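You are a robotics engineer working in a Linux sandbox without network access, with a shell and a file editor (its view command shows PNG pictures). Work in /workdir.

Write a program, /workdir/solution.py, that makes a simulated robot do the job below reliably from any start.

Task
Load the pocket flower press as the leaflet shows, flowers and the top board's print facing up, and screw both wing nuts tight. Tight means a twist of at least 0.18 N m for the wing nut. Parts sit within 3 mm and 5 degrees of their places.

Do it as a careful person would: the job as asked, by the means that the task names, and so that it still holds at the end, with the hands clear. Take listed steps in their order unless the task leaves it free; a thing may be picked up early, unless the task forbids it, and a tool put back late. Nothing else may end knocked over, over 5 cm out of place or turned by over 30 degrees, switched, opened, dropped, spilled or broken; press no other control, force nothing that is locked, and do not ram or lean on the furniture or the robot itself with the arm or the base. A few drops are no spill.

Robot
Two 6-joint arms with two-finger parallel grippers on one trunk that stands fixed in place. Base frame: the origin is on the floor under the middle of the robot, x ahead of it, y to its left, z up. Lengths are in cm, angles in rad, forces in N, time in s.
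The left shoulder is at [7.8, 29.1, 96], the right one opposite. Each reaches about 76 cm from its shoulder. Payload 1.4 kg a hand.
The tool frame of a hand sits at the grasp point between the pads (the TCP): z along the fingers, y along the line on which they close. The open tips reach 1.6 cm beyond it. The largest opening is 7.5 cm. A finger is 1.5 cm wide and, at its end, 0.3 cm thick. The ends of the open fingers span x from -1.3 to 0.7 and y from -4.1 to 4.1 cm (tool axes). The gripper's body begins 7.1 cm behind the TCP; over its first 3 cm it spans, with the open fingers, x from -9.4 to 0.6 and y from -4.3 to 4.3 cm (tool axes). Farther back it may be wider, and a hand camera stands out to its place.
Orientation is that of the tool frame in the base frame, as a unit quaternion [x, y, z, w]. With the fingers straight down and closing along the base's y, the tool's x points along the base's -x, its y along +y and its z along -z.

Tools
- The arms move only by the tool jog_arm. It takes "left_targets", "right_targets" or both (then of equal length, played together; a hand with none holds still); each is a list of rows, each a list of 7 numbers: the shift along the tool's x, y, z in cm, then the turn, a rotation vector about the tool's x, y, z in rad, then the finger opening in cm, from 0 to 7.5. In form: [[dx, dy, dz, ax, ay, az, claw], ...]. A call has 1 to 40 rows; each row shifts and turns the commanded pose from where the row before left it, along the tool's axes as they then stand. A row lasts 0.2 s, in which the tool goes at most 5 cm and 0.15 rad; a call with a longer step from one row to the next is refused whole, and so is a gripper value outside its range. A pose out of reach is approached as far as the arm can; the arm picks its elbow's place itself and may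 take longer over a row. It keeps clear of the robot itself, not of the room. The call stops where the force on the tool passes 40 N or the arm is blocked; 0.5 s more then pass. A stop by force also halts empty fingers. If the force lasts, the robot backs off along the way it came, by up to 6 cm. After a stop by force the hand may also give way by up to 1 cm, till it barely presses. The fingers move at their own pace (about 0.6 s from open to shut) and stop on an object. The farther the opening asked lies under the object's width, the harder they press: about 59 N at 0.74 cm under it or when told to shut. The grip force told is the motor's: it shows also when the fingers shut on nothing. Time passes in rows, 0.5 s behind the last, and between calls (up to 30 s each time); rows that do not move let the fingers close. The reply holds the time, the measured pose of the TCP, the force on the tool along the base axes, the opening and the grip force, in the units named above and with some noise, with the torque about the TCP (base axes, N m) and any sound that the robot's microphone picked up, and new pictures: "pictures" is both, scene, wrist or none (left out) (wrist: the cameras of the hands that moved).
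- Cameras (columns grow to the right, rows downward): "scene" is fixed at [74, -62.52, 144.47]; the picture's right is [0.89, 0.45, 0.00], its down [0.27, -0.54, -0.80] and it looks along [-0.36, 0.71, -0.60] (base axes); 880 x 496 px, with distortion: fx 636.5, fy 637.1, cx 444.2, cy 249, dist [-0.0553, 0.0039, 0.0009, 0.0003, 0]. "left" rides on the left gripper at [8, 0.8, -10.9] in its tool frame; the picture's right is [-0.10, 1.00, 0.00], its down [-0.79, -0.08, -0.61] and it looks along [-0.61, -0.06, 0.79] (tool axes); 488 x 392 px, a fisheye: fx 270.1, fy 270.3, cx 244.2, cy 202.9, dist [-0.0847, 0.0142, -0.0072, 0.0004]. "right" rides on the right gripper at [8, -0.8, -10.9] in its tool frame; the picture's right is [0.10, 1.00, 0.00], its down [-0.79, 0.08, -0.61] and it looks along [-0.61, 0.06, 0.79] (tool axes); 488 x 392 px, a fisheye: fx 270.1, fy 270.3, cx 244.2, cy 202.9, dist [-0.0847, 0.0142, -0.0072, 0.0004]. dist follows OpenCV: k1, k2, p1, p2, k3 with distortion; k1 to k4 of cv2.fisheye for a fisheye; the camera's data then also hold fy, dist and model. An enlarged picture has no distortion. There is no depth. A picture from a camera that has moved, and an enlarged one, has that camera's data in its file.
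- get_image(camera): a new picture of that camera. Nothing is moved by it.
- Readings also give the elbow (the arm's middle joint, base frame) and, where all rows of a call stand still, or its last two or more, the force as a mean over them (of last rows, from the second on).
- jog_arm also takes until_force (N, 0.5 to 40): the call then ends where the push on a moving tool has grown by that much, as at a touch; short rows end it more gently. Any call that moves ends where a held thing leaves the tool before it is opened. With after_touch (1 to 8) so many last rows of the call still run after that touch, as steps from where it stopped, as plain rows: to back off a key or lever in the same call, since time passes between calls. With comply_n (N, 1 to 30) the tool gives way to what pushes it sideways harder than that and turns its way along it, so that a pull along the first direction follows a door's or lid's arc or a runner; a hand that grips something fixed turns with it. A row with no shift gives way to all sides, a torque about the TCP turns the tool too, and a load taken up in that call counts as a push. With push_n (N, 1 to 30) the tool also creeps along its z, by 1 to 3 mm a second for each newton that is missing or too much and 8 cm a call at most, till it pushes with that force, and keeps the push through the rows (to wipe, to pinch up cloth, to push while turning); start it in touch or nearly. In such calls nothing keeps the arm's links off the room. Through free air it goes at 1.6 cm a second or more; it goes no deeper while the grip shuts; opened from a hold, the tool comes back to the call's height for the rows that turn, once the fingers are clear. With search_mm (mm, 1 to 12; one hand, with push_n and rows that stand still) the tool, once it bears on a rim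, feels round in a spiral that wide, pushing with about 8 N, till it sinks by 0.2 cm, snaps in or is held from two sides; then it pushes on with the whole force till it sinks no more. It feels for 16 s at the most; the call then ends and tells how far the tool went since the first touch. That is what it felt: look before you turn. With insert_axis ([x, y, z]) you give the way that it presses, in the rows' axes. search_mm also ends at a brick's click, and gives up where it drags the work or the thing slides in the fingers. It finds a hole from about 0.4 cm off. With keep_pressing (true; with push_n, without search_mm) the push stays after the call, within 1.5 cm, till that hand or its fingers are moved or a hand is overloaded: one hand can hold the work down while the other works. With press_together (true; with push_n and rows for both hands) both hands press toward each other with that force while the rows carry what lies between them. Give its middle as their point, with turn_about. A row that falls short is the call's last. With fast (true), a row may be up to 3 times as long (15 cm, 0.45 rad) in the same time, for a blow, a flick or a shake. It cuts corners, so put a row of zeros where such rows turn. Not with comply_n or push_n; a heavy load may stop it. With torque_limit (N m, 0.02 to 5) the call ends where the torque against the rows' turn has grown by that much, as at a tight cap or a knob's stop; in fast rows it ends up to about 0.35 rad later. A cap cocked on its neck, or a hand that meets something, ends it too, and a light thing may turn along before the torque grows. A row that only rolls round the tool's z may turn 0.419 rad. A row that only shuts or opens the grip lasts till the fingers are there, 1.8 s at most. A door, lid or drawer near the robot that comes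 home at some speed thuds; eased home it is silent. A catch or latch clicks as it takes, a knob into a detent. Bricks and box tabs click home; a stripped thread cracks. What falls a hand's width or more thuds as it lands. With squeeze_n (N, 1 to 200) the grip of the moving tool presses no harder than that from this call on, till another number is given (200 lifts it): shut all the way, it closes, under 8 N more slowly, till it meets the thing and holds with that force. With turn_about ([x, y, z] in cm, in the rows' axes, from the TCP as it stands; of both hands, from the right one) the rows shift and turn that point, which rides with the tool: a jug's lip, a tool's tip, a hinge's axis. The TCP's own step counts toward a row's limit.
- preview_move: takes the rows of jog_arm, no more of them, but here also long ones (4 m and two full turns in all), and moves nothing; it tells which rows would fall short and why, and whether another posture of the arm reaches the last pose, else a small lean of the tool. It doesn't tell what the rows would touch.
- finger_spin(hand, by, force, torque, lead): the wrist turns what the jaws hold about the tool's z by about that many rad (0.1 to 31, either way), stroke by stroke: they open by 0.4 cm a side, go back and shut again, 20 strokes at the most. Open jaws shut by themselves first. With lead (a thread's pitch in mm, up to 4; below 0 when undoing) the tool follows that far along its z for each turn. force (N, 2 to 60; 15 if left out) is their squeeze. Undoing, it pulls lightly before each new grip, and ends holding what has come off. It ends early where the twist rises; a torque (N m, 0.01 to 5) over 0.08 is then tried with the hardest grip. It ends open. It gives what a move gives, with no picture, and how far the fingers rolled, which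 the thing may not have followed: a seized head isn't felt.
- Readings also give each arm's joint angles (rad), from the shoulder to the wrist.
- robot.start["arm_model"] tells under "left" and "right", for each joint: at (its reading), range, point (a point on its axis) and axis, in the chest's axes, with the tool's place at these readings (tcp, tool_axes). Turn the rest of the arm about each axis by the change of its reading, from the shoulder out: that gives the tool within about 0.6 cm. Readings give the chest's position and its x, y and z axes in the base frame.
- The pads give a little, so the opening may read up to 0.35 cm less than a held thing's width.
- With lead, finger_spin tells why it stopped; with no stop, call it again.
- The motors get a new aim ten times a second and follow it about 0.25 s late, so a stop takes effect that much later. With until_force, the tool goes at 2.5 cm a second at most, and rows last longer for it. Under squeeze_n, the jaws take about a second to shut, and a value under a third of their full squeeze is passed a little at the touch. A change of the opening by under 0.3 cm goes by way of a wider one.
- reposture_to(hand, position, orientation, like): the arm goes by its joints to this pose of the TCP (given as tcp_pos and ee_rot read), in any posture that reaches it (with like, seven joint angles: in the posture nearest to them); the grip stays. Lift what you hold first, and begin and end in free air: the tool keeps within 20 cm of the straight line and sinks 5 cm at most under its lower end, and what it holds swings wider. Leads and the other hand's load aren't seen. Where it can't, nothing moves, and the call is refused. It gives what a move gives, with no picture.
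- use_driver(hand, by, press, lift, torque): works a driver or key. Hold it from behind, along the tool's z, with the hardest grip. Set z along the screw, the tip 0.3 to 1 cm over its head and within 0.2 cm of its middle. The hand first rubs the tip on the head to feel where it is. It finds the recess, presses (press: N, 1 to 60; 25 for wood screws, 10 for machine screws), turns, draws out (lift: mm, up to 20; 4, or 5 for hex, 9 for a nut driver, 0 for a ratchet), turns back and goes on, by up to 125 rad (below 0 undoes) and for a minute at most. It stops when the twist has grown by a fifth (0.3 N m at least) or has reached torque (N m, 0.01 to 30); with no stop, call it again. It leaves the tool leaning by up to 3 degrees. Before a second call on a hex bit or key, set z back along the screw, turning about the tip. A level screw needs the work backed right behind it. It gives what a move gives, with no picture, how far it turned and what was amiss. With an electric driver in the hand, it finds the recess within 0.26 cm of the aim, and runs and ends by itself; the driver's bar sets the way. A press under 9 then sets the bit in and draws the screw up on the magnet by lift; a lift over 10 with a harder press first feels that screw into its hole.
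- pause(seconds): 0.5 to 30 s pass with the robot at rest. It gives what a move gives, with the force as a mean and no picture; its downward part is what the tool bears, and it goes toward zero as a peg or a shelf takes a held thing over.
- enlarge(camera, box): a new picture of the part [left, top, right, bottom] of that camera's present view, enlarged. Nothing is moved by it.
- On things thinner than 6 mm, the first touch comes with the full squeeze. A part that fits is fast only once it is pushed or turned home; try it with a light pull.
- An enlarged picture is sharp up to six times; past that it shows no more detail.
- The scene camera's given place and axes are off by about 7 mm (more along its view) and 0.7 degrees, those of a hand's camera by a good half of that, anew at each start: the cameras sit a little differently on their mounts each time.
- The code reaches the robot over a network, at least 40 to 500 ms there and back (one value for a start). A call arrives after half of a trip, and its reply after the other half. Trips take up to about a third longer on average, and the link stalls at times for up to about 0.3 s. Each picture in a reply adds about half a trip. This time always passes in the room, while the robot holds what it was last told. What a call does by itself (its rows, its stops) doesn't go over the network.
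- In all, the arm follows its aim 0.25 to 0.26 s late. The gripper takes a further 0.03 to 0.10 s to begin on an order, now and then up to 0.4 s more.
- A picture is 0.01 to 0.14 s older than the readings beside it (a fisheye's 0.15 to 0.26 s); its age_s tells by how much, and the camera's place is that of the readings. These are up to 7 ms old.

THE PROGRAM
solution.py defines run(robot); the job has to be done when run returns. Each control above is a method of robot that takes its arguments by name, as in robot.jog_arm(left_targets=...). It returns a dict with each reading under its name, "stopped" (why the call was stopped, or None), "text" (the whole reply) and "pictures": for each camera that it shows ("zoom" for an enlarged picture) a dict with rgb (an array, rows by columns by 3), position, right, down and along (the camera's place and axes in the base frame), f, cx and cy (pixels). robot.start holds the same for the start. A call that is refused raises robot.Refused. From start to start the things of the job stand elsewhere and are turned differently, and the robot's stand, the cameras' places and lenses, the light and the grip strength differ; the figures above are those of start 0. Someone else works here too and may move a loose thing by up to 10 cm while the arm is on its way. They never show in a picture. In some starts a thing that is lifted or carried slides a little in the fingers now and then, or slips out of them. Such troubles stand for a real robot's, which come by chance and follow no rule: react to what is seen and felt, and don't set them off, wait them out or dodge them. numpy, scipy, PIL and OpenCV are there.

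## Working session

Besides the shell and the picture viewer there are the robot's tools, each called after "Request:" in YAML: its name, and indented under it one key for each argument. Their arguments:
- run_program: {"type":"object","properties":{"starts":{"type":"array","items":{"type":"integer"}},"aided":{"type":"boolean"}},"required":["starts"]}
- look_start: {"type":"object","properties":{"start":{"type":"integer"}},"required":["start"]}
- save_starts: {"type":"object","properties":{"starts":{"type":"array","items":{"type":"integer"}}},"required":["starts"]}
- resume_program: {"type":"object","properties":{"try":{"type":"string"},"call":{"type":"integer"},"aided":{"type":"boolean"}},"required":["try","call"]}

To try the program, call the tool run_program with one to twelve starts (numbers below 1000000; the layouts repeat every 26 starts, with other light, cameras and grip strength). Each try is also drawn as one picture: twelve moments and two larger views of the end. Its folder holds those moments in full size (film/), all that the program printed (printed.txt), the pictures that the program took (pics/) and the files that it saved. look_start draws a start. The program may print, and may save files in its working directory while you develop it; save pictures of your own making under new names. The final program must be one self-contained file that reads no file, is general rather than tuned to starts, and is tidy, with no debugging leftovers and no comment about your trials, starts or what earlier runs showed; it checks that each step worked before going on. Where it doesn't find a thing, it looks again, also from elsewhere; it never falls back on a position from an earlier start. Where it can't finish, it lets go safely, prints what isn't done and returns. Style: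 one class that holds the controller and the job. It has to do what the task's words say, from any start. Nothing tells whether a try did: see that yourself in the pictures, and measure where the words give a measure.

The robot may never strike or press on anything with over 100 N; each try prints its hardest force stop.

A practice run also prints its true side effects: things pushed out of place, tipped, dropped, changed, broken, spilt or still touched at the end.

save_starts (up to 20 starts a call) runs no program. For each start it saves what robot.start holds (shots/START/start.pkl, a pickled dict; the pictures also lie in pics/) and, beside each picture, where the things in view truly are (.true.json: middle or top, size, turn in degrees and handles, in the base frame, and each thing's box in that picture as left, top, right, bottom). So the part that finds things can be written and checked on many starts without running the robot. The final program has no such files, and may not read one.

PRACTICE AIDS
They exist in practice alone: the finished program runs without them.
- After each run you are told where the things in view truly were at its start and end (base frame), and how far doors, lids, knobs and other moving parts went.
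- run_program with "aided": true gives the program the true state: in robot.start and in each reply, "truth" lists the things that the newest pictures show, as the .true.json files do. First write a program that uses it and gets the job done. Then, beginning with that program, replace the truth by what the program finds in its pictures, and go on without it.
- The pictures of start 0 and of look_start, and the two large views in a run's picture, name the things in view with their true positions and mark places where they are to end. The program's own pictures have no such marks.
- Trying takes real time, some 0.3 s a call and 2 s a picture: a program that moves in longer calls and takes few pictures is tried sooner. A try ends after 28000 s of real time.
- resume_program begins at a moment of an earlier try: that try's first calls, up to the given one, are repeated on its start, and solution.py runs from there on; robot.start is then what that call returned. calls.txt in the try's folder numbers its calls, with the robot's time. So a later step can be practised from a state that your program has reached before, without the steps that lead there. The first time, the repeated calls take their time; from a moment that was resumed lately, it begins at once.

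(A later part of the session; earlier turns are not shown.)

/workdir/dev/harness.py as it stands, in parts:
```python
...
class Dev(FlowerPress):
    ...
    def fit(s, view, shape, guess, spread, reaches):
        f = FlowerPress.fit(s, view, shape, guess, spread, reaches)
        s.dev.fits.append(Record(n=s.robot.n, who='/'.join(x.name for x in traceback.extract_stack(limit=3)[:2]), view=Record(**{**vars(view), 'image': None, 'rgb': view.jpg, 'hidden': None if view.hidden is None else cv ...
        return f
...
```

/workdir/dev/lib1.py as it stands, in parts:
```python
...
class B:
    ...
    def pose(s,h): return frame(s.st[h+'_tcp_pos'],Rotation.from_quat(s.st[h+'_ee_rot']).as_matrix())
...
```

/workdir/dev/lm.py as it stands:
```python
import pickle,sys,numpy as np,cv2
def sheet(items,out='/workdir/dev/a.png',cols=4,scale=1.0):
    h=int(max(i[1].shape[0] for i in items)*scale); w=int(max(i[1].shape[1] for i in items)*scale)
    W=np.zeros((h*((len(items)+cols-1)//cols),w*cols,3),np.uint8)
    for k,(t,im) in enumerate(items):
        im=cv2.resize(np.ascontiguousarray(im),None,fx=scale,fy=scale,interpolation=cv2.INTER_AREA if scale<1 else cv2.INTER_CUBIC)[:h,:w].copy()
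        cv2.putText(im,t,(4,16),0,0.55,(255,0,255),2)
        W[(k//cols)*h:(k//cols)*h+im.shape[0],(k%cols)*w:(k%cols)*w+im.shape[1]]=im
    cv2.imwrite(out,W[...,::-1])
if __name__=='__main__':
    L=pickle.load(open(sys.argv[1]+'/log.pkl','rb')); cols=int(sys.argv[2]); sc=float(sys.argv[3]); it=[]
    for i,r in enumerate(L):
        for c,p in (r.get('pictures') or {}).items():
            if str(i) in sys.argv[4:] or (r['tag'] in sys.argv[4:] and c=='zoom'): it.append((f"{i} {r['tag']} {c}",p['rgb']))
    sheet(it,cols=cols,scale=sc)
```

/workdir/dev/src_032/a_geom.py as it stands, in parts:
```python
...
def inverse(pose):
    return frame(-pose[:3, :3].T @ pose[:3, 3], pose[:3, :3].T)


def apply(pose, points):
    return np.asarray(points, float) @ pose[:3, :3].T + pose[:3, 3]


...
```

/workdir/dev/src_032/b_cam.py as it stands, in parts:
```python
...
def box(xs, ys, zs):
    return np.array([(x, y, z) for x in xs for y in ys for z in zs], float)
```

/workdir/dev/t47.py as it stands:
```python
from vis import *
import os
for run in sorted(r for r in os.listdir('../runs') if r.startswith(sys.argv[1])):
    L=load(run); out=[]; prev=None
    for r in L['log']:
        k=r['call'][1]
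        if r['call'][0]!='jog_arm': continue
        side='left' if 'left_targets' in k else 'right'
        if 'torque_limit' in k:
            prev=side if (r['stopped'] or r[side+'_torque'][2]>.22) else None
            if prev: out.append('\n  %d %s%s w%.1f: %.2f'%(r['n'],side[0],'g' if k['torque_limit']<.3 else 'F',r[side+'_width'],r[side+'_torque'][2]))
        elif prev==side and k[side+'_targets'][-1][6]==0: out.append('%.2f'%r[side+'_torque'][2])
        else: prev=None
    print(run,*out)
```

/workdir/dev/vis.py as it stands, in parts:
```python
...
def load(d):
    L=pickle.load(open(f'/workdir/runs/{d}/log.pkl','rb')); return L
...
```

View /workdir/dev/a.png

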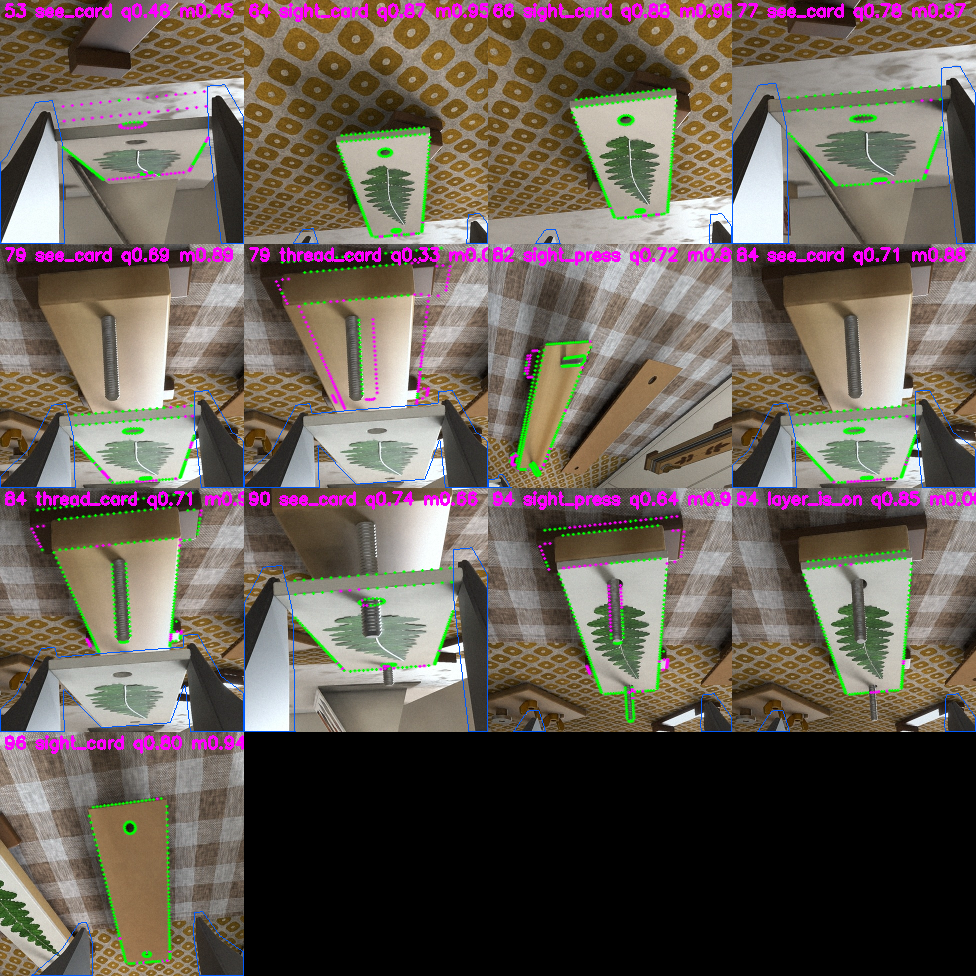

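```bash
cd /workdir/dev; python fits.py 033_start45 4 0.7 142 144; cat > t49.py <<'E'
from vis import *
import os
for run in sorted(r for r in os.listdir('../runs') if r[:3] in sys.argv[1:]):
    L=load(run); by={}
    for f in L['fits']:
        if 'layer_is_on' in f.who: by.setdefault(f.n,[]).append(f)
    out=[]
    for n,fs in by.items():
        lie=inverse(fs[0].fit.pose)@fs[1].fit.pose; st=(inverse(fs[0].fit.pose)@fs[1].guess)[2,3]
        out.append('%d %s b%.2f z%.2f'%(n,(10*(apply(lie,box((-8,8),(0,),(0,)))[:,2]-st)).round(1),fs[0].fit.quality,fs[0].fit.pose[2,3]))
    print(run,*out)
E
python t49.py 032 033
```

```text
032_start26 65 [0.8 0.8] b0.76 z78.14 84 [ 1.8 -0. ] b0.79 z78.12 125 [1.8 1.3] b0.74 z78.09 143 [1.4 0.6] b0.77 z78.11 161 [1.8 1.4] b0.80 z78.14
032_start29 66 [0.3 0.6] b0.76 z78.21 84 [ 1.6 -0.9] b0.78 z78.19 100 [1.3 0.1] b0.76 z78.16 120 [ 0.8 -1.6] b0.73 z78.24 139 [1.6 0.7] b0.77 z78.16
032_start30 65 [ 2.4 -0.3] b0.73 z78.12 82 [ 0.8 -1.9] b0.65 z78.16 101 [ 2.7 -1.5] b0.67 z78.23 126 [-1.8 -0.8] b0.66 z78.17 145 [0.8 1.7] b0.72 z78.14
032_start31 78 [0.6 0.5] b0.73 z78.25 109 [2.7 2.7] b0.66 z77.94 129 [ 1.3 -0.2] b0.74 z78.13 146 [ 0.8 -0.8] b0.71 z78.12 164 [1.2 0.7] b0.79 z78.11
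032_start32 69 [0.6 0.7] b0.78 z78.15 85 [ 1.4 -0.5] b0.81 z78.13 106 [1.4 0.4] b0.78 z78.11 124 [-0.  -2.4] b0.78 z78.25 151 [ 0.4 -0.4] b0.81 z78.26
032_start33 69 [0.5 0.4] b0.76 z78.19 87 [ 2.1 -0.6] b0.78 z78.06 128 [ 1.7 -2.6] b0.72 z78.28 147 [-0.  -1.6] b0.74 z78.07 166 [ 1.6 -0.7] b0.75 z78.25
032_start34 73 [0.7 0.8] b0.79 z78.09 93 [ 1.1 -1.2] b0.79 z78.20 124 [1.7 0.5] b0.74 z78.18 147 [ 1.3 -0.4] b0.77 z78.28
032_start35 78 [0.2 0.3] b0.78 z78.04 98 [0.6 0. ] b0.73 z78.11 121 [ 1.8 -0.5] b0.79 z78.11 139 [ 0.7 -0.2] b0.78 z78.10 167 [1.1 1. ] b0.81 z78.10
032_start37 70 [0.4 0.3] b0.76 z78.24 89 [1.5 0. ] b0.78 z78.09 107 [1.7 1.3] b0.70 z78.11 125 [ 0.5 -0.3] b0.76 z78.05 145 [1.7 0.9] b0.81 z78.14
032_start41 73 [ 0.5 -1.8] b0.60 z78.22 90 [ 0.6 -1.2] b0.68 z78.19 110 [ 1. -1.] b0.70 z78.21 127 [ 0.8 -1.6] b0.67 z78.21 146 [-0.   1.3] b0.74 z78.27
032_start45 72 [0.7 0.3] b0.76 z78.24 97 [ 1.  -0.9] b0.72 z78.14 118 [ 2.3 -0.4] b0.73 z78.09 137 [ 0.7 -1.1] b0.75 z78.10 163 [1.8 1.4] b0.80 z78.07
032_start48 62 [1.1 1. ] b0.81 z78.09 95 [1.2 0.1] b0.79 z78.12 114 [ 2.3 -0.4] b0.78 z78.11 132 [ 0.5 -1.4] b0.77 z78.17 151 [ 1.1 -0.3] b0.80 z78.20
033_start26 66 [1.1 1.2] b0.74 z78.10 85 [1.8 0. ] b0.79 z78.12 124 [1.8 1.3] b0.72 z78.11 142 [1.4 0.3] b0.76 z78.14 162 [1.9 1.4] b0.81 z78.11
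033_start27 78 [0.3 0.5] b0.78 z78.15 98 [-0.3 -1. ] b0.78 z78.17 115 [2.1 0.5] b0.78 z78.12 138 [ 0.2 -0.7] b0.76 z78.15 160 [1.4 1.3] b0.77 z78.13
033_start28 62 [0.9 0.5] b0.75 z78.11 88 [ 0.7 -0.5] b0.78 z78.14 109 [ 0.8 -0.6] b0.73 z78.14 134 [0.6 0.1] b0.75 z78.12 158 [1.2 0.7] b0.81 z78.17
033_start30 59 [0.8 1. ] b0.74 z78.05 83 [1.1 0.5] b0.70 z78.09 122 [ 2.  -0.6] b0.65 z78.15 148 [0.7 0.8] b0.64 z78.06 199 [0.6 1.2] b0.75 z78.19
033_start32 66 [0.4 0.5] b0.79 z78.15 83 [1.1 0.3] b0.80 z78.11 102 [1.2 0.2] b0.78 z78.11 132 [ 1.  -0.1] b0.79 z78.11 150 [1.3 1.2] b0.85 z78.14
033_start33 77 [0.8 1.3] b0.78 z78.19 99 [ 1.5 -1.1] b0.77 z78.12 125 [ 2.5 -0.7] b0.68 z78.14 148 [1.2 0.4] b0.76 z78.07 169 [2.3 0.8] b0.78 z78.13
033_start34 63 [0.3 0.2] b0.75 z78.12 84 [ 0.2 -1. ] b0.77 z78.12 101 [2.1 0.6] b0.74 z78.08 120 [ 0.9 -0.9] b0.75 z78.14 139 [1.2 1.1] b0.80 z78.16
033_start36 60 [0.9 0.7] b0.78 z78.04 83 [ 0.7 -0.5] b0.79 z78.12 104 [0.7 0.5] b0.77 z78.14 120 [ 0.4 -0.4] b0.76 z78.09 137 [1.9 1.7] b0.81 z78.06
033_start43 79 [-0.8  0. ] b0.66 z78.27 106 [ 0.5 -1.2] b0.69 z78.21 129 [ 2.6 -0.1] b0.68 z78.18 166 [-1.2 -2.9] b0.68 z78.25 185 [1.3 0.9] b0.77 z78.17
033_start45 94 [0.8 0.3] b0.75 z78.22 117 [ 0.8 -0.7] b0.69 z78.17 142 [4.1 1. ] b0.74 z78.09
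033_start49 57 [0.5 0.2] b0.73 z78.09 74 [1.  0.2] b0.75 z78.19 94 [ 1.2 -0.3] b0.72 z78.19 113 [ 0.7 -0.8] b0.74 z78.19 134 [1.4 1.4] b0.80 z78.16
033_start51 90 [0.5 0.6] b0.77 z78.05 107 [ 0.4 -0.3] b0.73 z78.28 125 [1.8 0.8] b0.77 z78.10 143 [-1.7 -2.2] b0.75 z78.25 168 [1.2 2. ] b0.78 z78.12
```

View /workdir/dev/a.png

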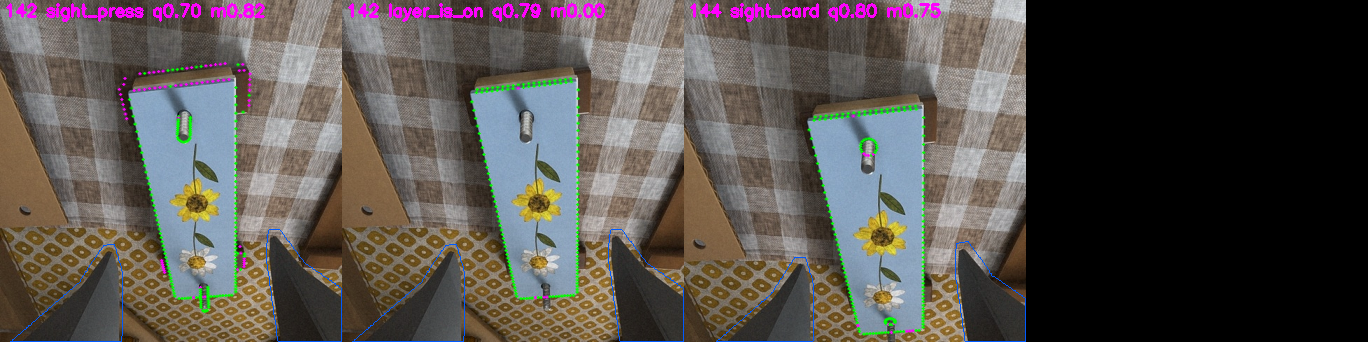

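```bash
cd /workdir/dev; python t47.py 033 | cut -c1-200; cat > t50.py <<'E'
from vis import *
import os
for run in sorted(r for r in os.listdir('../runs') if r[:3] in sys.argv[1:]):
    L=load(run); cp={k:v[0] for k,v in L['points'].items()}; out=[]
    for name in ('s11','s12','s13','s14','end'):
        if name not in cp: continue
        for r in L['log']:
            T=r.get('truth') or []
            b=[t for t in T if t['name']=='pocket press base']; ns=sorted((t for t in T if t['name']=='wing nut' and t['centre'][2]>81),key=lambda t:-t['centre'][0])
            if r['n']>=cp[name]-3 and b and ns: out.append('%s p%d %s'%(name,b[0]['yaw'],[int(n['yaw']-b[0]['yaw']) for n in ns])); break
    print(run,*out)
E
python t50.py 033; grep -h "hold_nut\|plan_hold" ../runs/033_*/log.txt | cut -c1-110; grep -h "^[0-9]* CP" ../runs/033_start26/log.txt | tr '\n' ' '
```

```text
033_start26 
  369 rg w3.2: -0.01 0.54 0.65 0.58 0.03 
  476 lg w3.2: -0.15 0.21 0.24 0.28 0.28 0.31 0.29 0.56 0.33 0.34 0.39 0.27 0.34 0.01 
  494 lg w1.2: -0.18 0.28 0.33 0.27 0.29 0.24 0.13 0.17 0.28 0.34 0.41 0.35 0.42 0.36 0.38 0.30 0.45 0.38 0.06 
  534 rg w1.2: -0.07 0.26 0.32 0.30 0.27 0.24 0.27 0.23 0.17 0.18 0.16 0.27 0.35 0.41 0.41 0.43 0.44 0.03
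033_start27 
  382 rg w3.2: -0.08 0.58 0.54 0.57 0.57 0.05 
  505 lg w3.2: -0.08 0.21 0.22 0.25 0.32 0.28 0.31 0.33 0.34 0.30 0.32 0.36 0.24 0.36 0.09 
  525 lg w1.2: -0.18 0.21 0.27 0.24 0.25 0.18 0.20 0.14 0.34 0.35 0.38 0.26 0.42 0.33 0.39 0.40 0.04 
  566 rg w3.2: 0.02 0.54 0.57 0.11
033_start28
033_start30 
  363 rg w3.2: 0.02 0.54 0.68 0.65 0.09 
  479 lg w3.2: -0.08 0.21 0.25 0.24 0.29 0.32 0.38 0.27 0.33 0.36 0.27 0.31 -0.02 
  496 lg w1.2: -0.08 0.27 0.29 0.33 0.29 0.23 0.24 0.20 0.21 0.22 0.31 0.39 0.32 0.38 0.35 0.40 0.35 0.43 0.36 0.33 0.47 0.33 0.47 0.36 0.38 0.34 0.50 0.41 -0.01 
  547 rg w3.2: 0.01 0.51 0.53 0.10
033_start32 
  403 rg w3.2: 0.00 0.63 0.57 0.04 
  587 lg w3.2: -0.06 0.22 0.24 0.25 0.23 -0.03 
  600 lg w1.2: -0.24 0.23 0.29 0.28 0.21 0.18 0.18 0.17 0.17 0.27 0.37 0.28 0.32 0.36 0.27 0.38 0.29 0.43 0.32 0.40 0.31 0.47 0.40 -0.06 
  646 rg w1.2: -0.13 0.08 0.05 0.01 0.35 0.48 0.39 0.43 0.41 0.42 0.44 0.02
033_start33 
  353 rg w1.2: -0.04 0.25 0.15 0.11 0.11 0.15 0.23 0.46 0.54 0.61 0.58 0.08
033_start34 
  336 rg w3.2: 0.02 0.51 0.63 0.61 0.09 
  469 lg w3.2: -0.06 0.23 0.23 0.23 0.25 0.26 0.30 0.31 0.28 0.37 0.33 0.36 0.31 0.37 0.29 0.41 0.32 0.41 0.36 0.33 0.37 0.27 0.40 0.04 
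  498 lg w1.2: -0.22 0.21 0.19 0.24 0.18 0.15 0.18 0.34 0.38 0.33 0.36 0.34 0.43 0.37 -0.01 
  546 rg w1.2: -0.13 0.17 0.11 0.10 0.05 0.12 0.11 0.14 0.27 0.40 0.47 0.39 0.47 0.49 0.03
033_start36 
  304 rg w3.2: 0.03 0.59 0.58 0.05 
  424 lg w1.2: -0.08 0.17 0.24 0.19 0.21 0.19 0.12 0.14 0.21 0.24 0.29 0.31 0.35 0.33 0.32 0.33 0.37 0.31 0.37 0.32 0.39 0.36 0.32 0.39 0.32 0.41 0.35 0.51 0.33 0.49 0.39 0.08 
  496 rg w3.2: -0.04 0.50 0.48 0.05
033_start43 
  390 rg w1.2: -0.05 0.29 0.34 0.31 0.23 0.20 0.17 0.10 0.42 0.56 0.51 0.63 0.59 0.10 
  513 lg w3.2: -0.01 0.23 0.26 0.27 0.25 0.29 0.32 0.36 0.29 0.36 0.30 0.36 0.29 0.33 0.34 0.37 0.34 0.39 0.35 0.36 0.34 0.49 0.09 
  540 lg w1.2: -0.21 0.25 0.24 0.24 0.18 0.18 0.17 0.31 0.38 0.34 0.33 0.42 0.37 0.02 
  591 rg w1.2: -0.02 0.29 0.31 0.32 0.28 0.26 0.20 0.10 0.13 0.12 0.19 0.21 0.28 0.39 0.39 0.45 0.48 0.03
033_start45
033_start49 
  318 rg w1.2: -0.10 0.21 0.27 0.15 0.10 0.22 0.44 0.54 0.61 0.55 0.61 0.56 0.61 0.58 0.25 
  534 lg w1.2: -0.12 0.22 0.31 0.28 0.35 0.35 0.33 0.36 0.37 0.32 0.34 0.38 0.33 0.42 0.34 0.40 0.32 0.43 0.35 0.44 0.37 0.01 
  582 rg w1.2: -0.13 0.21 0.21 0.21 0.16 0.16 0.14 0.15 0.16 0.30 0.40 0.41 0.43 0.40 0.52 0.50 0.09
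033_start51 
  341 rg w1.2: 0.01 0.25 0.27 0.22 0.19 0.12 0.15 0.45 0.53 0.60 0.62 0.17
033_start26 s11 p-54 [151] s12 p-56 [150, -9] s13 p-63 [151, 63] s14 p-64 [150, 63] end p-64 [150, 63]
033_start27 s11 p-42 [175] s12 p-42 [176, -41] s13 p-46 [176, 35] s14 p-46 [175, 35] end p-46 [175, 35]
033_start28
033_start30 s11 p-55 [181] s12 p-56 [182, -25] s13 p-60 [183, 46] s14 p-62 [182, 47] end p-62 [182, 47]
033_start32 s11 p-45 [147] s12 p-46 [148, -14] s13 p-49 [149, 45] s14 p-49 [147, 45] end p-51 [147, 45]
033_start33 s11 p-52 [137]
033_start34 s11 p-53 [151] s12 p-52 [151, -13] s13 p-61 [152, 60] s14 p-61 [151, 60] end p-61 [151, 60]
033_start36 s11 p-52 [198] s12 p-52 [198, -30] s13 p-55 [200, 35] s14 p-56 [198, 34] end p-56 [198, 35]
033_start43 s11 p-50 [121] s12 p-51 [121, -15] s13 p-59 [122, 56] s14 p-60 [121, 56] end p-60 [121, 56]
033_start45
033_start49 s11 p-44 [140] s12 p-44 [141, -28] s13 p-49 [141, 46] s14 p-50 [140, 47] end p-50 [140, 47]
033_start51 s11 p-51 [126]
409 plan_hold<409 right 1 -> rec q [ 34.38 113.22]
414 hold_nut<405 -> None q 0.80 0.82 0.85 1.18 h-246
439 plan_hold<439 right 1 -> rec q [34.38 41.67]
443 hold_nut<428 -> None q 0.77 0.82 0.84 3.23 h41
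409 plan_hold<409 right 1 -> rec q [34.38 35.24]
415 hold_nut<405 -> None q 0.78 0.81 0.87 3.24 h35
469 plan_hold<469 right 1 -> rec q [34.38 12.38]
474 hold_nut<465 -> None q 0.76 0.78 0.89 3.24 h12
401 plan_hold<401 right 1 -> rec q [ 34.38 116.53]
406 hold_nut<397 -> None q 0.75 0.82 0.85 1.17 h-243
354 plan_hold<354 right 1 -> rec q [34.38 55.01]
358 hold_nut<350 -> None q 0.75 0.83 0.79 3.24 h54
444 plan_hold<444 right 1 -> rec q [34.38 87.84]
450 hold_nut<440 -> None q 0.80 0.81 0.83 1.18 h88
371 plan_hold<371 right 1 -> rec q [34.38 15.62]
376 hold_nut<367 -> None q 0.79 0.81 0.84 3.23 h15
0 CP s0 t0 wall0 39 CP s1 t89 wall214 66 CP s2 t142 wall347 85 CP s3 t175 wall430 124 CP s4 t294 wall692 142 CP s5 t326 wall754 162 CP s6 t364 wall829 165 CP s7 t375 wall845 201 CP s8 t433 wall972 245 CP s9 t502 wall1136 268 CP s10 t539 wall1225 379 CP s11 t843 wall2401 401 CP s12 t883 wall2477 518 CP s13 t1170 wall3486 557 CP s14 t1254 wall3803 559 CP end t1258 wall3810 
```

```bash
cd /workdir; wc -l src/*; cat src/a_geom.py src/b_cam.py src/c_fit.py
```

```text
  130 src/a_geom.py
   66 src/b_cam.py
  174 src/c_fit.py
  113 src/d_shapes.py
  154 src/e_find.py
  449 src/g_core.py
  267 src/h_cards.py
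  212 src/i_parts.py
  211 src/j_screw.py
   66 src/k_job.py
 1842 total
import itertools
import time
from types import SimpleNamespace as Record

import cv2
import numpy as np
from scipy import ndimage
from scipy.optimize import least_squares
from scipy.spatial.transform import Rotation

UP = np.array([0.0, 0.0, 1.0])
JOINTS = [0, 1, 3, 4, 5, 6]


def unit(v):
    return v / np.maximum(np.linalg.norm(v, axis=-1, keepdims=True), 1e-12)


def wrap(angle, period=2 * np.pi):
    return (angle + period / 2) % period - period / 2


def turn(vector):
    """Rotation matrix of a rotation vector."""
    return cv2.Rodrigues(np.asarray(vector, float))[0]


def turn_vector(matrix):
    return Rotation.from_matrix(matrix).as_rotvec()


def frame(position=(0, 0, 0), rotation=None):
    pose = np.eye(4)
    pose[:3, 3] = position
    if rotation is not None:
        pose[:3, :3] = rotation
    return pose


def inverse(pose):
    return frame(-pose[:3, :3].T @ pose[:3, 3], pose[:3, :3].T)


def apply(pose, points):
    return np.asarray(points, float) @ pose[:3, :3].T + pose[:3, 3]


def level(position, yaw):
    return frame(position, turn(UP * yaw))


def yaw_of(pose):
    return np.arctan2(pose[1, 0], pose[0, 0])


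def shifted(pose, offset):
    return frame(pose[:3, 3] + offset, pose[:3, :3])


def nudged(pose, step):
    return pose @ frame(step[:3], turn(step[3:]))


def step_between(pose, other):
    """The shift and turn, in the first pose's own axes, that lead to the other."""
    step = inverse(pose) @ other
    return np.r_[step[:3, 3], turn_vector(step[:3, :3])]


def difference(goal, pose):
    """The shift and turn, in base axes, that lead from a pose to its goal."""
    return np.r_[goal[:3, 3] - pose[:3, 3], turn_vector(goal[:3, :3] @ pose[:3, :3].T)]


def hand_pose(position, heading=0.0, pitch=0.0, roll=0.0):
    """Tool pose with the fingers down, leaning by `pitch` toward `heading`, the camera behind them."""
    rotation = turn(UP * heading) @ turn([roll, 0, 0]) @ turn([0, -pitch, 0])
    return frame(position, rotation @ np.diag([-1.0, 1.0, -1.0]))


def angle_about(axis, a, b):
    return np.arctan2(axis @ np.cross(a, b), a @ b - (a @ axis) * (b @ axis))


def arm_geometry(model, chest):
    arm = Record(at=np.array(model["at"])[JOINTS], limits=np.array(model["range"])[JOINTS],
                 points=np.array(model["point"])[JOINTS] + chest, axes=unit(np.array(model["axis"])[JOINTS]),
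                 tool=frame(np.array(model["tcp"]) + chest,
                            Rotation.from_matrix(np.array(model["tool_axes"]).T).as_matrix()))
    arm.wrist = arm.points[5] + arm.axes[5] * ((arm.points[4] - arm.points[5]) @ arm.axes[5])
    return arm


def forward(arm, joints, with_jacobian=False):
    pose, points, axes = np.eye(4), [], []
    for point, axis, angle in zip(arm.points, arm.axes, joints - arm.at):
        points.append(apply(pose, point))
        axes.append(pose[:3, :3] @ axis)
        rotation = turn(axis * angle)
        pose = pose @ frame(point - rotation @ point, rotation)
    pose = pose @ arm.tool
    if with_jacobian:
        return pose, np.vstack([np.cross(axes, pose[:3, 3] - np.array(points)).T, np.array(axes).T])
    return pose


def joints_for(arm, pose):
    """Closed-form joint angles for a tool pose, and how far (rad) they stay from limits and full stretch."""
    (foot, shoulder, elbow, hinge), (swivel, pitch, _, _, tilt, roll) = arm.points[:4], arm.axes
    move = pose @ inverse(arm.tool)
    wrist = apply(move, arm.wrist)
    q1 = angle_about(swivel, arm.wrist - foot, wrist - foot)
    back = turn(-swivel * q1)
    wrist, rotation = foot + back @ (wrist - foot), back @ move[:3, :3]
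    tilt_now = unit(np.cross(pitch, rotation @ roll)) * np.sign(tilt @ np.cross(pitch, roll))
    total = angle_about(pitch, tilt, tilt_now)
    lean = turn(pitch * total)
    q5 = angle_about(tilt_now, lean @ roll, rotation @ roll)
    q6 = angle_about(roll, tilt, turn(-tilt * q5) @ lean.T @ rotation @ tilt)
    span = wrist - lean @ (arm.wrist - hinge) - shoulder
    upper, lower = elbow - shoulder, hinge - elbow
    a, b = np.linalg.norm(upper), np.linalg.norm(lower)
    cosine = (span @ span - a * a - b * b) / (2 * a * b)
    bend = np.arccos(np.clip(cosine, -1, 1))
    q3 = bend - angle_about(pitch, upper, lower)
    q2 = angle_about(pitch, upper + turn(pitch * q3) @ lower, span)
    joints = arm.at + [q1, q2, q3, wrap(total - q2 - q3), q5, q6]
    joints[5] = wrap(joints[5])
    stretch = (0.985 - cosine) * 2
    return joints, min(stretch, np.min(joints - arm.limits[:, 0]), np.min(arm.limits[:, 1] - joints))


def lens(view, x, y):
    """Distorted image-plane coordinates of the ideal ones."""
    r2 = x * x + y * y
    if view.model == "fisheye":
        radius = np.sqrt(r2) + 1e-12
        angle = np.arctan(radius)
        scale = angle * np.polyval([*view.dist[3::-1], 1.0], angle ** 2) / radius
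        return x * scale, y * scale
    if view.model == "radial":
        k1, k2, p1, p2, k3 = view.dist
        r2 = np.minimum(r2, 1.5)
        scale = 1 + r2 * (k1 + r2 * (k2 + r2 * k3))
        return (x * scale + 2 * p1 * x * y + p2 * (r2 + 2 * x * x),
                y * scale + 2 * p2 * x * y + p1 * (r2 + 2 * y * y))
    return x, y


def make_view(picture):
    axes = np.column_stack([picture["right"], picture["down"], picture["along"]])
    return Record(pose=frame(picture["position"], Rotation.from_matrix(axes).as_matrix()),
                  focal=np.array([picture["f"], picture.get("fy", picture["f"])]),
                  centre=np.array([picture["cx"], picture["cy"]]), model=picture.get("model"),
                  dist=picture.get("dist"), size=np.array(picture["rgb"].shape[1::-1]),
                  image=picture["rgb"].astype(np.float32) + 12, hidden=None)


def tones(logarithms):
    """Brightness, redness and yellowness from the logarithms of red, green and blue."""
    return logarithms @ np.float32([[0.25, 1.8, 0.0], [0.5, -1.8, 1.5], [0.25, 0.0, -1.5]])


def project(view, points):
    local = (np.asarray(points, float) - view.pose[:3, 3]) @ view.pose[:3, :3]
    depth = np.maximum(local[..., 2], 1e-3)
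    return np.stack(lens(view, local[..., 0] / depth, local[..., 1] / depth), -1) * view.focal + view.centre


def ray(view, pixels):
    wanted = (np.asarray(pixels, float) - view.centre) / view.focal
    ideal = wanted.copy()
    for _ in range(40 if view.model else 0):
        ideal += wanted - np.stack(lens(view, ideal[..., 0], ideal[..., 1]), -1)
    return unit(np.concatenate([ideal, np.ones_like(ideal[..., :1])], -1)) @ view.pose[:3, :3].T


def on_plane(view, pixels, height):
    direction = ray(view, pixels)
    return view.pose[:3, 3] + direction * (height - view.pose[2, 3]) / direction[..., 2:]


def cover(view, corners):
    """Mark the pixels behind a convex body as hidden."""
    corners = np.asarray(corners, float)
    shares = np.linspace(0, 1, 6)[:, None, None, None]
    points = (shares * corners[:, None] + (1 - shares) * corners[None]).reshape(-1, 3)
    points = points[(points - view.pose[:3, 3]) @ view.pose[:3, 2] > 1]
    if view.hidden is None:
        view.hidden = np.zeros(view.image.shape[:2], np.float32)
    if len(points):
        cv2.fillConvexPoly(view.hidden, cv2.convexHull(np.clip(project(view, points), -8000, 8000).astype(np.int32)), 1.0)


def box(xs, ys, zs):
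    return np.array([(x, y, z) for x in xs for y in ys for z in zs], float)


# An outline is an array of rows: point (3), tangent (3), outward direction (3), plain band behind it (cm), weight.
def line(start, end, outward, band=0.0, weight=1.0, spacing=0.25):
    start, end = np.asarray(start, float), np.asarray(end, float)
    count = max(2, int(np.linalg.norm(end - start) / spacing))
    points = start + np.outer((np.arange(count) + 0.5) / count, end - start)
    return np.hstack([points, np.tile([*unit(end - start), *outward, band, weight], (count, 1))])


def arc(centre, radius, count, band=0.0, weight=1.0, sense=1, facing=None, limit=0.15):
    """A level circle, or the part of it that faces one way; sense -1 makes it the rim of a hole."""
    angles = (np.arange(count) + 0.5) * 2 * np.pi / count
    radial = np.column_stack([np.cos(angles), np.sin(angles), np.zeros(count)])
    rows = np.hstack([centre + radius * radial, np.cross(UP, radial), sense * radial, np.tile([band, weight], (count, 1))])
    return rows if facing is None else rows[radial[:, :2] @ unit(facing[:2]) > limit]


def cylinder_sides(eye, foot, radius, height, weight=1.0, spacing=0.2):
    side = unit(np.cross(UP, eye - foot))
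    return np.vstack([line(foot + s * side * radius, foot + s * side * radius + UP * height, s * side, 0, weight, spacing)
                      for s in (1, -1)])


def slab(eye, length, width, thickness, bevel, band=0.3, spacing=0.25):
    """Edges of a bevelled plate whose top face is centred on the origin."""
    edges = []
    for outward, half, along in (((1, 0, 0), length / 2, width), ((-1, 0, 0), length / 2, width),
                                 ((0, 1, 0), width / 2, length), ((0, -1, 0), width / 2, length)):
        outward = np.array(outward, float)
        reach, slant = np.cross(UP, outward) * (along / 2 - 0.2), (eye @ outward - half) / max(eye[2], 1.0)
        crest, shoulder = outward * (half - bevel), outward * half - UP * bevel
        foot = crest - UP * thickness if slant > 1 else outward * half - UP * (thickness - bevel)
        if slant * thickness > 0.1:
            parts = [(foot, 0.0, 0.7), (crest, band, 0.5)]
        else:
            parts = [(foot if slant > 0 else shoulder if slant > -1 else crest, band, 1.0)]
        edges += [line(at - reach, at + reach, outward, plain, weight, spacing * (1.0 if along < 8 else 1.5)) for at, plain, weight in parts]
    return np.vstack(edges)


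def prism(corners, low, high, axes=(0, 1, 2)):
    """Planes (outward normal, offset) of a convex anticlockwise polygon drawn out along the third of `axes`."""
    corners = np.asarray(corners, float)
    normals = unit(np.roll(corners, -1, 0) - corners)[:, ::-1] * [1, -1]
    planes = np.vstack([np.column_stack([normals, np.zeros(len(corners)), np.sum(normals * corners, 1)]),
                        (0, 0, 1, high), (0, 0, -1, -low)])
    return planes[:, [*np.argsort(axes), 3]]


def unhidden(outline, eye, *bodies):
    """The outline without the points that convex bodies hide."""
    for planes in bodies:
        rate = (eye - outline[:, :3]) @ planes[:, :3].T
        crossings = (planes[:, 3] - outline[:, :3] @ planes[:, :3].T) / np.where(np.abs(rate) < 1e-9, 1e-9, rate)
        enters, leaves = np.where(rate < -1e-9, crossings, 0.0).max(1), np.where(rate < -1e-9, 1.0, crossings).min(1)
        outline = outline[np.maximum(enters, 0.0) >= leaves]
    return outline


def moved(outline, pose):
    rotation = pose[:3, :3].T
    return np.hstack([apply(pose, outline[:, :3]), outline[:, 3:6] @ rotation, outline[:, 6:9] @ rotation, outline[:, 9:]])


def sample(image, pixels):
    pixels = np.asarray(pixels, np.float32)
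    flat = pixels.reshape(-1, pixels.shape[-2], 2)
    values = cv2.remap(image, flat[..., 0], flat[..., 1], cv2.INTER_LINEAR, borderMode=cv2.BORDER_REPLICATE)
    return values.reshape(pixels.shape[:-1] + image.shape[2:])


def edge_profiles(view, outline, pose, reach):
    """Edge strength across each outline point, and how the point moves across its edge with pose and focal length."""
    def pixels(points, at=pose):
        return project(view, apply(at, points))

    points = outline[:, :3]
    here = pixels(points)
    tangent = unit(pixels(points + 0.01 * outline[:, 3:6]) - here)
    normal = tangent[:, ::-1] * [1, -1]
    scale = np.sum((pixels(points + 0.01 * outline[:, 6:9]) - here) * normal, 1) / 0.01
    normal *= np.where(scale < 0, -1, 1)[:, None]
    seen = np.all((here > 3) & (here < view.size - 4), 1)
    if view.hidden is not None:
        seen &= sample(view.hidden, here[None])[0] < 0.05
    if seen.sum() < 4:
        return None
    slopes = np.column_stack([np.sum((pixels(points, nudged(pose, step)) - here) * normal, 1) / 1e-3
                              for step in np.eye(6) * 1e-3] + [np.sum((here - view.centre) * normal, 1)])
    here, tangent, normal, scale, slopes, outline = (a[seen] for a in (here, tangent, normal, scale, slopes, outline))
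    margin = 16
    offsets = np.arange(-reach - margin, reach + margin + 1)
    grid = here[:, None] + normal[:, None] * offsets[None, :, None]
    profile = np.mean([sample(view.image, grid + tangent[:, None] * k) for k in (-2, -1, 0, 1, 2)], 0)
    change = ndimage.gaussian_filter1d(profile, 1.0, axis=1, order=1)
    surround = ndimage.gaussian_filter1d(profile, 4.0, axis=1)
    contrast = np.linalg.norm(tones(change / surround), axis=2)
    steepness = contrast * surround.mean(2)
    strength = contrast ** 2 / (contrast ** 2 + 0.03 ** 2)
    if view.hidden is not None:
        strength *= sample(view.hidden, grid) < 0.05
    total = np.cumsum(strength, 1)
    band = np.clip(outline[:, 9] * np.abs(scale), 2, margin - 5).astype(int)[:, None]
    index = np.arange(margin, margin + 2 * reach + 1)[None].repeat(len(here), 0)
    behind = (np.take_along_axis(total, index - 4, 1) - np.take_along_axis(total, index - 4 - band, 1)) / band
    merit = strength[:, margin:-margin] * (1 - np.minimum(1.5 * behind, 0.9) * (outline[:, 9:10] > 0))
    left, middle, right = (steepness[:, margin + k:steepness.shape[1] - margin + k] for k in (-1, 0, 1))
    merit = np.where((middle >= left) & (middle > right), merit, 0.0)
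    exact = offsets[margin:-margin] + 0.5 * (right - left) / np.maximum(2 * middle - left - right, 1e-9)
    best = np.argsort(-merit, 1)[:, :5]
    return slopes, np.take_along_axis(exact, best, 1), np.take_along_axis(merit, best, 1), outline


def solve_edges(slopes, offsets, merit, weight, information, pull, draws):
    """The pose step that puts most outline points on edges: random small sets, then reweighted least squares."""
    count = len(slopes)

    def support(steps, width):
        miss = offsets[None] - (steps @ slopes.T)[:, :, None]
        near = merit[None] * np.exp(-0.5 * (miss / width) ** 2)
        pick = near.argmax(2)
        return near.max(2), offsets[np.arange(count)[None], pick]

    def score(steps, width):
        return support(steps, width)[0] @ weight - 0.5 * np.einsum("ki,ij,kj->k", steps - pull, information, steps - pull)

    def refined(steps):
        for width in (2.5, 2.0, 1.5, 1.2, 1.0, 0.8, 0.8):
            near, target = support(steps, width)
            weighted = (near * weight)[:, :, None] * slopes[None]
            normal = weighted.transpose(0, 2, 1) @ slopes + information
            steps = np.linalg.solve(normal, (np.einsum("kni,kn->ki", weighted, target) + information @ pull)[..., None])[..., 0]
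        best = np.argmax(score(steps, 1.0))
        near, target = support(steps[best:best + 1], 1.2)
        return steps[best], near[0], target[0] - slopes @ steps[best], normal[best]

    def drawn(size, chance, step, held):
        """The best steps that meet `size` random edges each, otherwise held near `step`."""
        rows, columns = np.divmod(random.choice(chance.size, (draws, size), p=chance.ravel() / chance.sum()), merit.shape[1])
        a = slopes[rows]
        right = np.einsum("kni,kn->ki", a, offsets[rows, columns]) + information @ pull + held @ step
        steps = np.linalg.solve(a.transpose(0, 2, 1) @ a + information + held, right[..., None])[..., 0]
        return np.vstack([step, steps[np.argsort(-score(steps, 2.0))[:20]]])

    if not draws:
        return refined(np.zeros((1, 6)))
    random = np.random.default_rng(0)
    leverage = np.einsum("ni,ij,nj->n", slopes, np.linalg.inv(slopes.T @ slopes + information), slopes)
    chance = merit ** 3 * leverage[:, None] + 1e-12
    step, near, miss, normal = refined(drawn(7, chance, np.zeros(6), np.zeros((6, 6))))
    for size, hold in ((2, 0.01), (4, 0.002)):
        unmet = np.abs(offsets - (slopes @ step)[:, None]) > 2
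        step, near, miss, normal = refined(drawn(size, chance * (0.1 + unmet), step, hold * normal))
    return step, near, miss, normal


def fit_shape(views, shape, guess, spread, reaches=(24, 8, 4)):
    """Fit a shape's outline to pictures. `spread` holds the guess's doubt along and about the shape's own axes.

    Returns the pose, the share of the outline that lies on edges, the remaining doubt and the matched edges.
    """
    information, pose = np.diag(1 / np.square(spread)), guess
    for reach in reaches:
        outlines = [shape(apply(inverse(pose), view.pose[:3, 3])) for view in views]
        parts = [part for part in (edge_profiles(*pair, pose, reach) for pair in zip(views, outlines)) if part]
        if not parts:
            return Record(pose=guess, quality=0.0, shown=0.0, doubt=np.array(spread, float))
        slopes, offsets, merit, outline = (np.concatenate(a) for a in zip(*parts))
        pull, weight = step_between(pose, guess), outline[:, 10]
        step, near, miss, normal = solve_edges(slopes[:, :6], offsets, merit, weight, information, pull, 700 if reach > 5 else 0)
        pose = nudged(pose, step)
    return Record(pose=pose, quality=near @ weight / weight.sum(), shown=len(outline) / sum(map(len, outlines)),
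                  doubt=np.sqrt(np.diag(np.linalg.inv(normal))), outline=outline, near=near, miss=miss, slopes=slopes)
```

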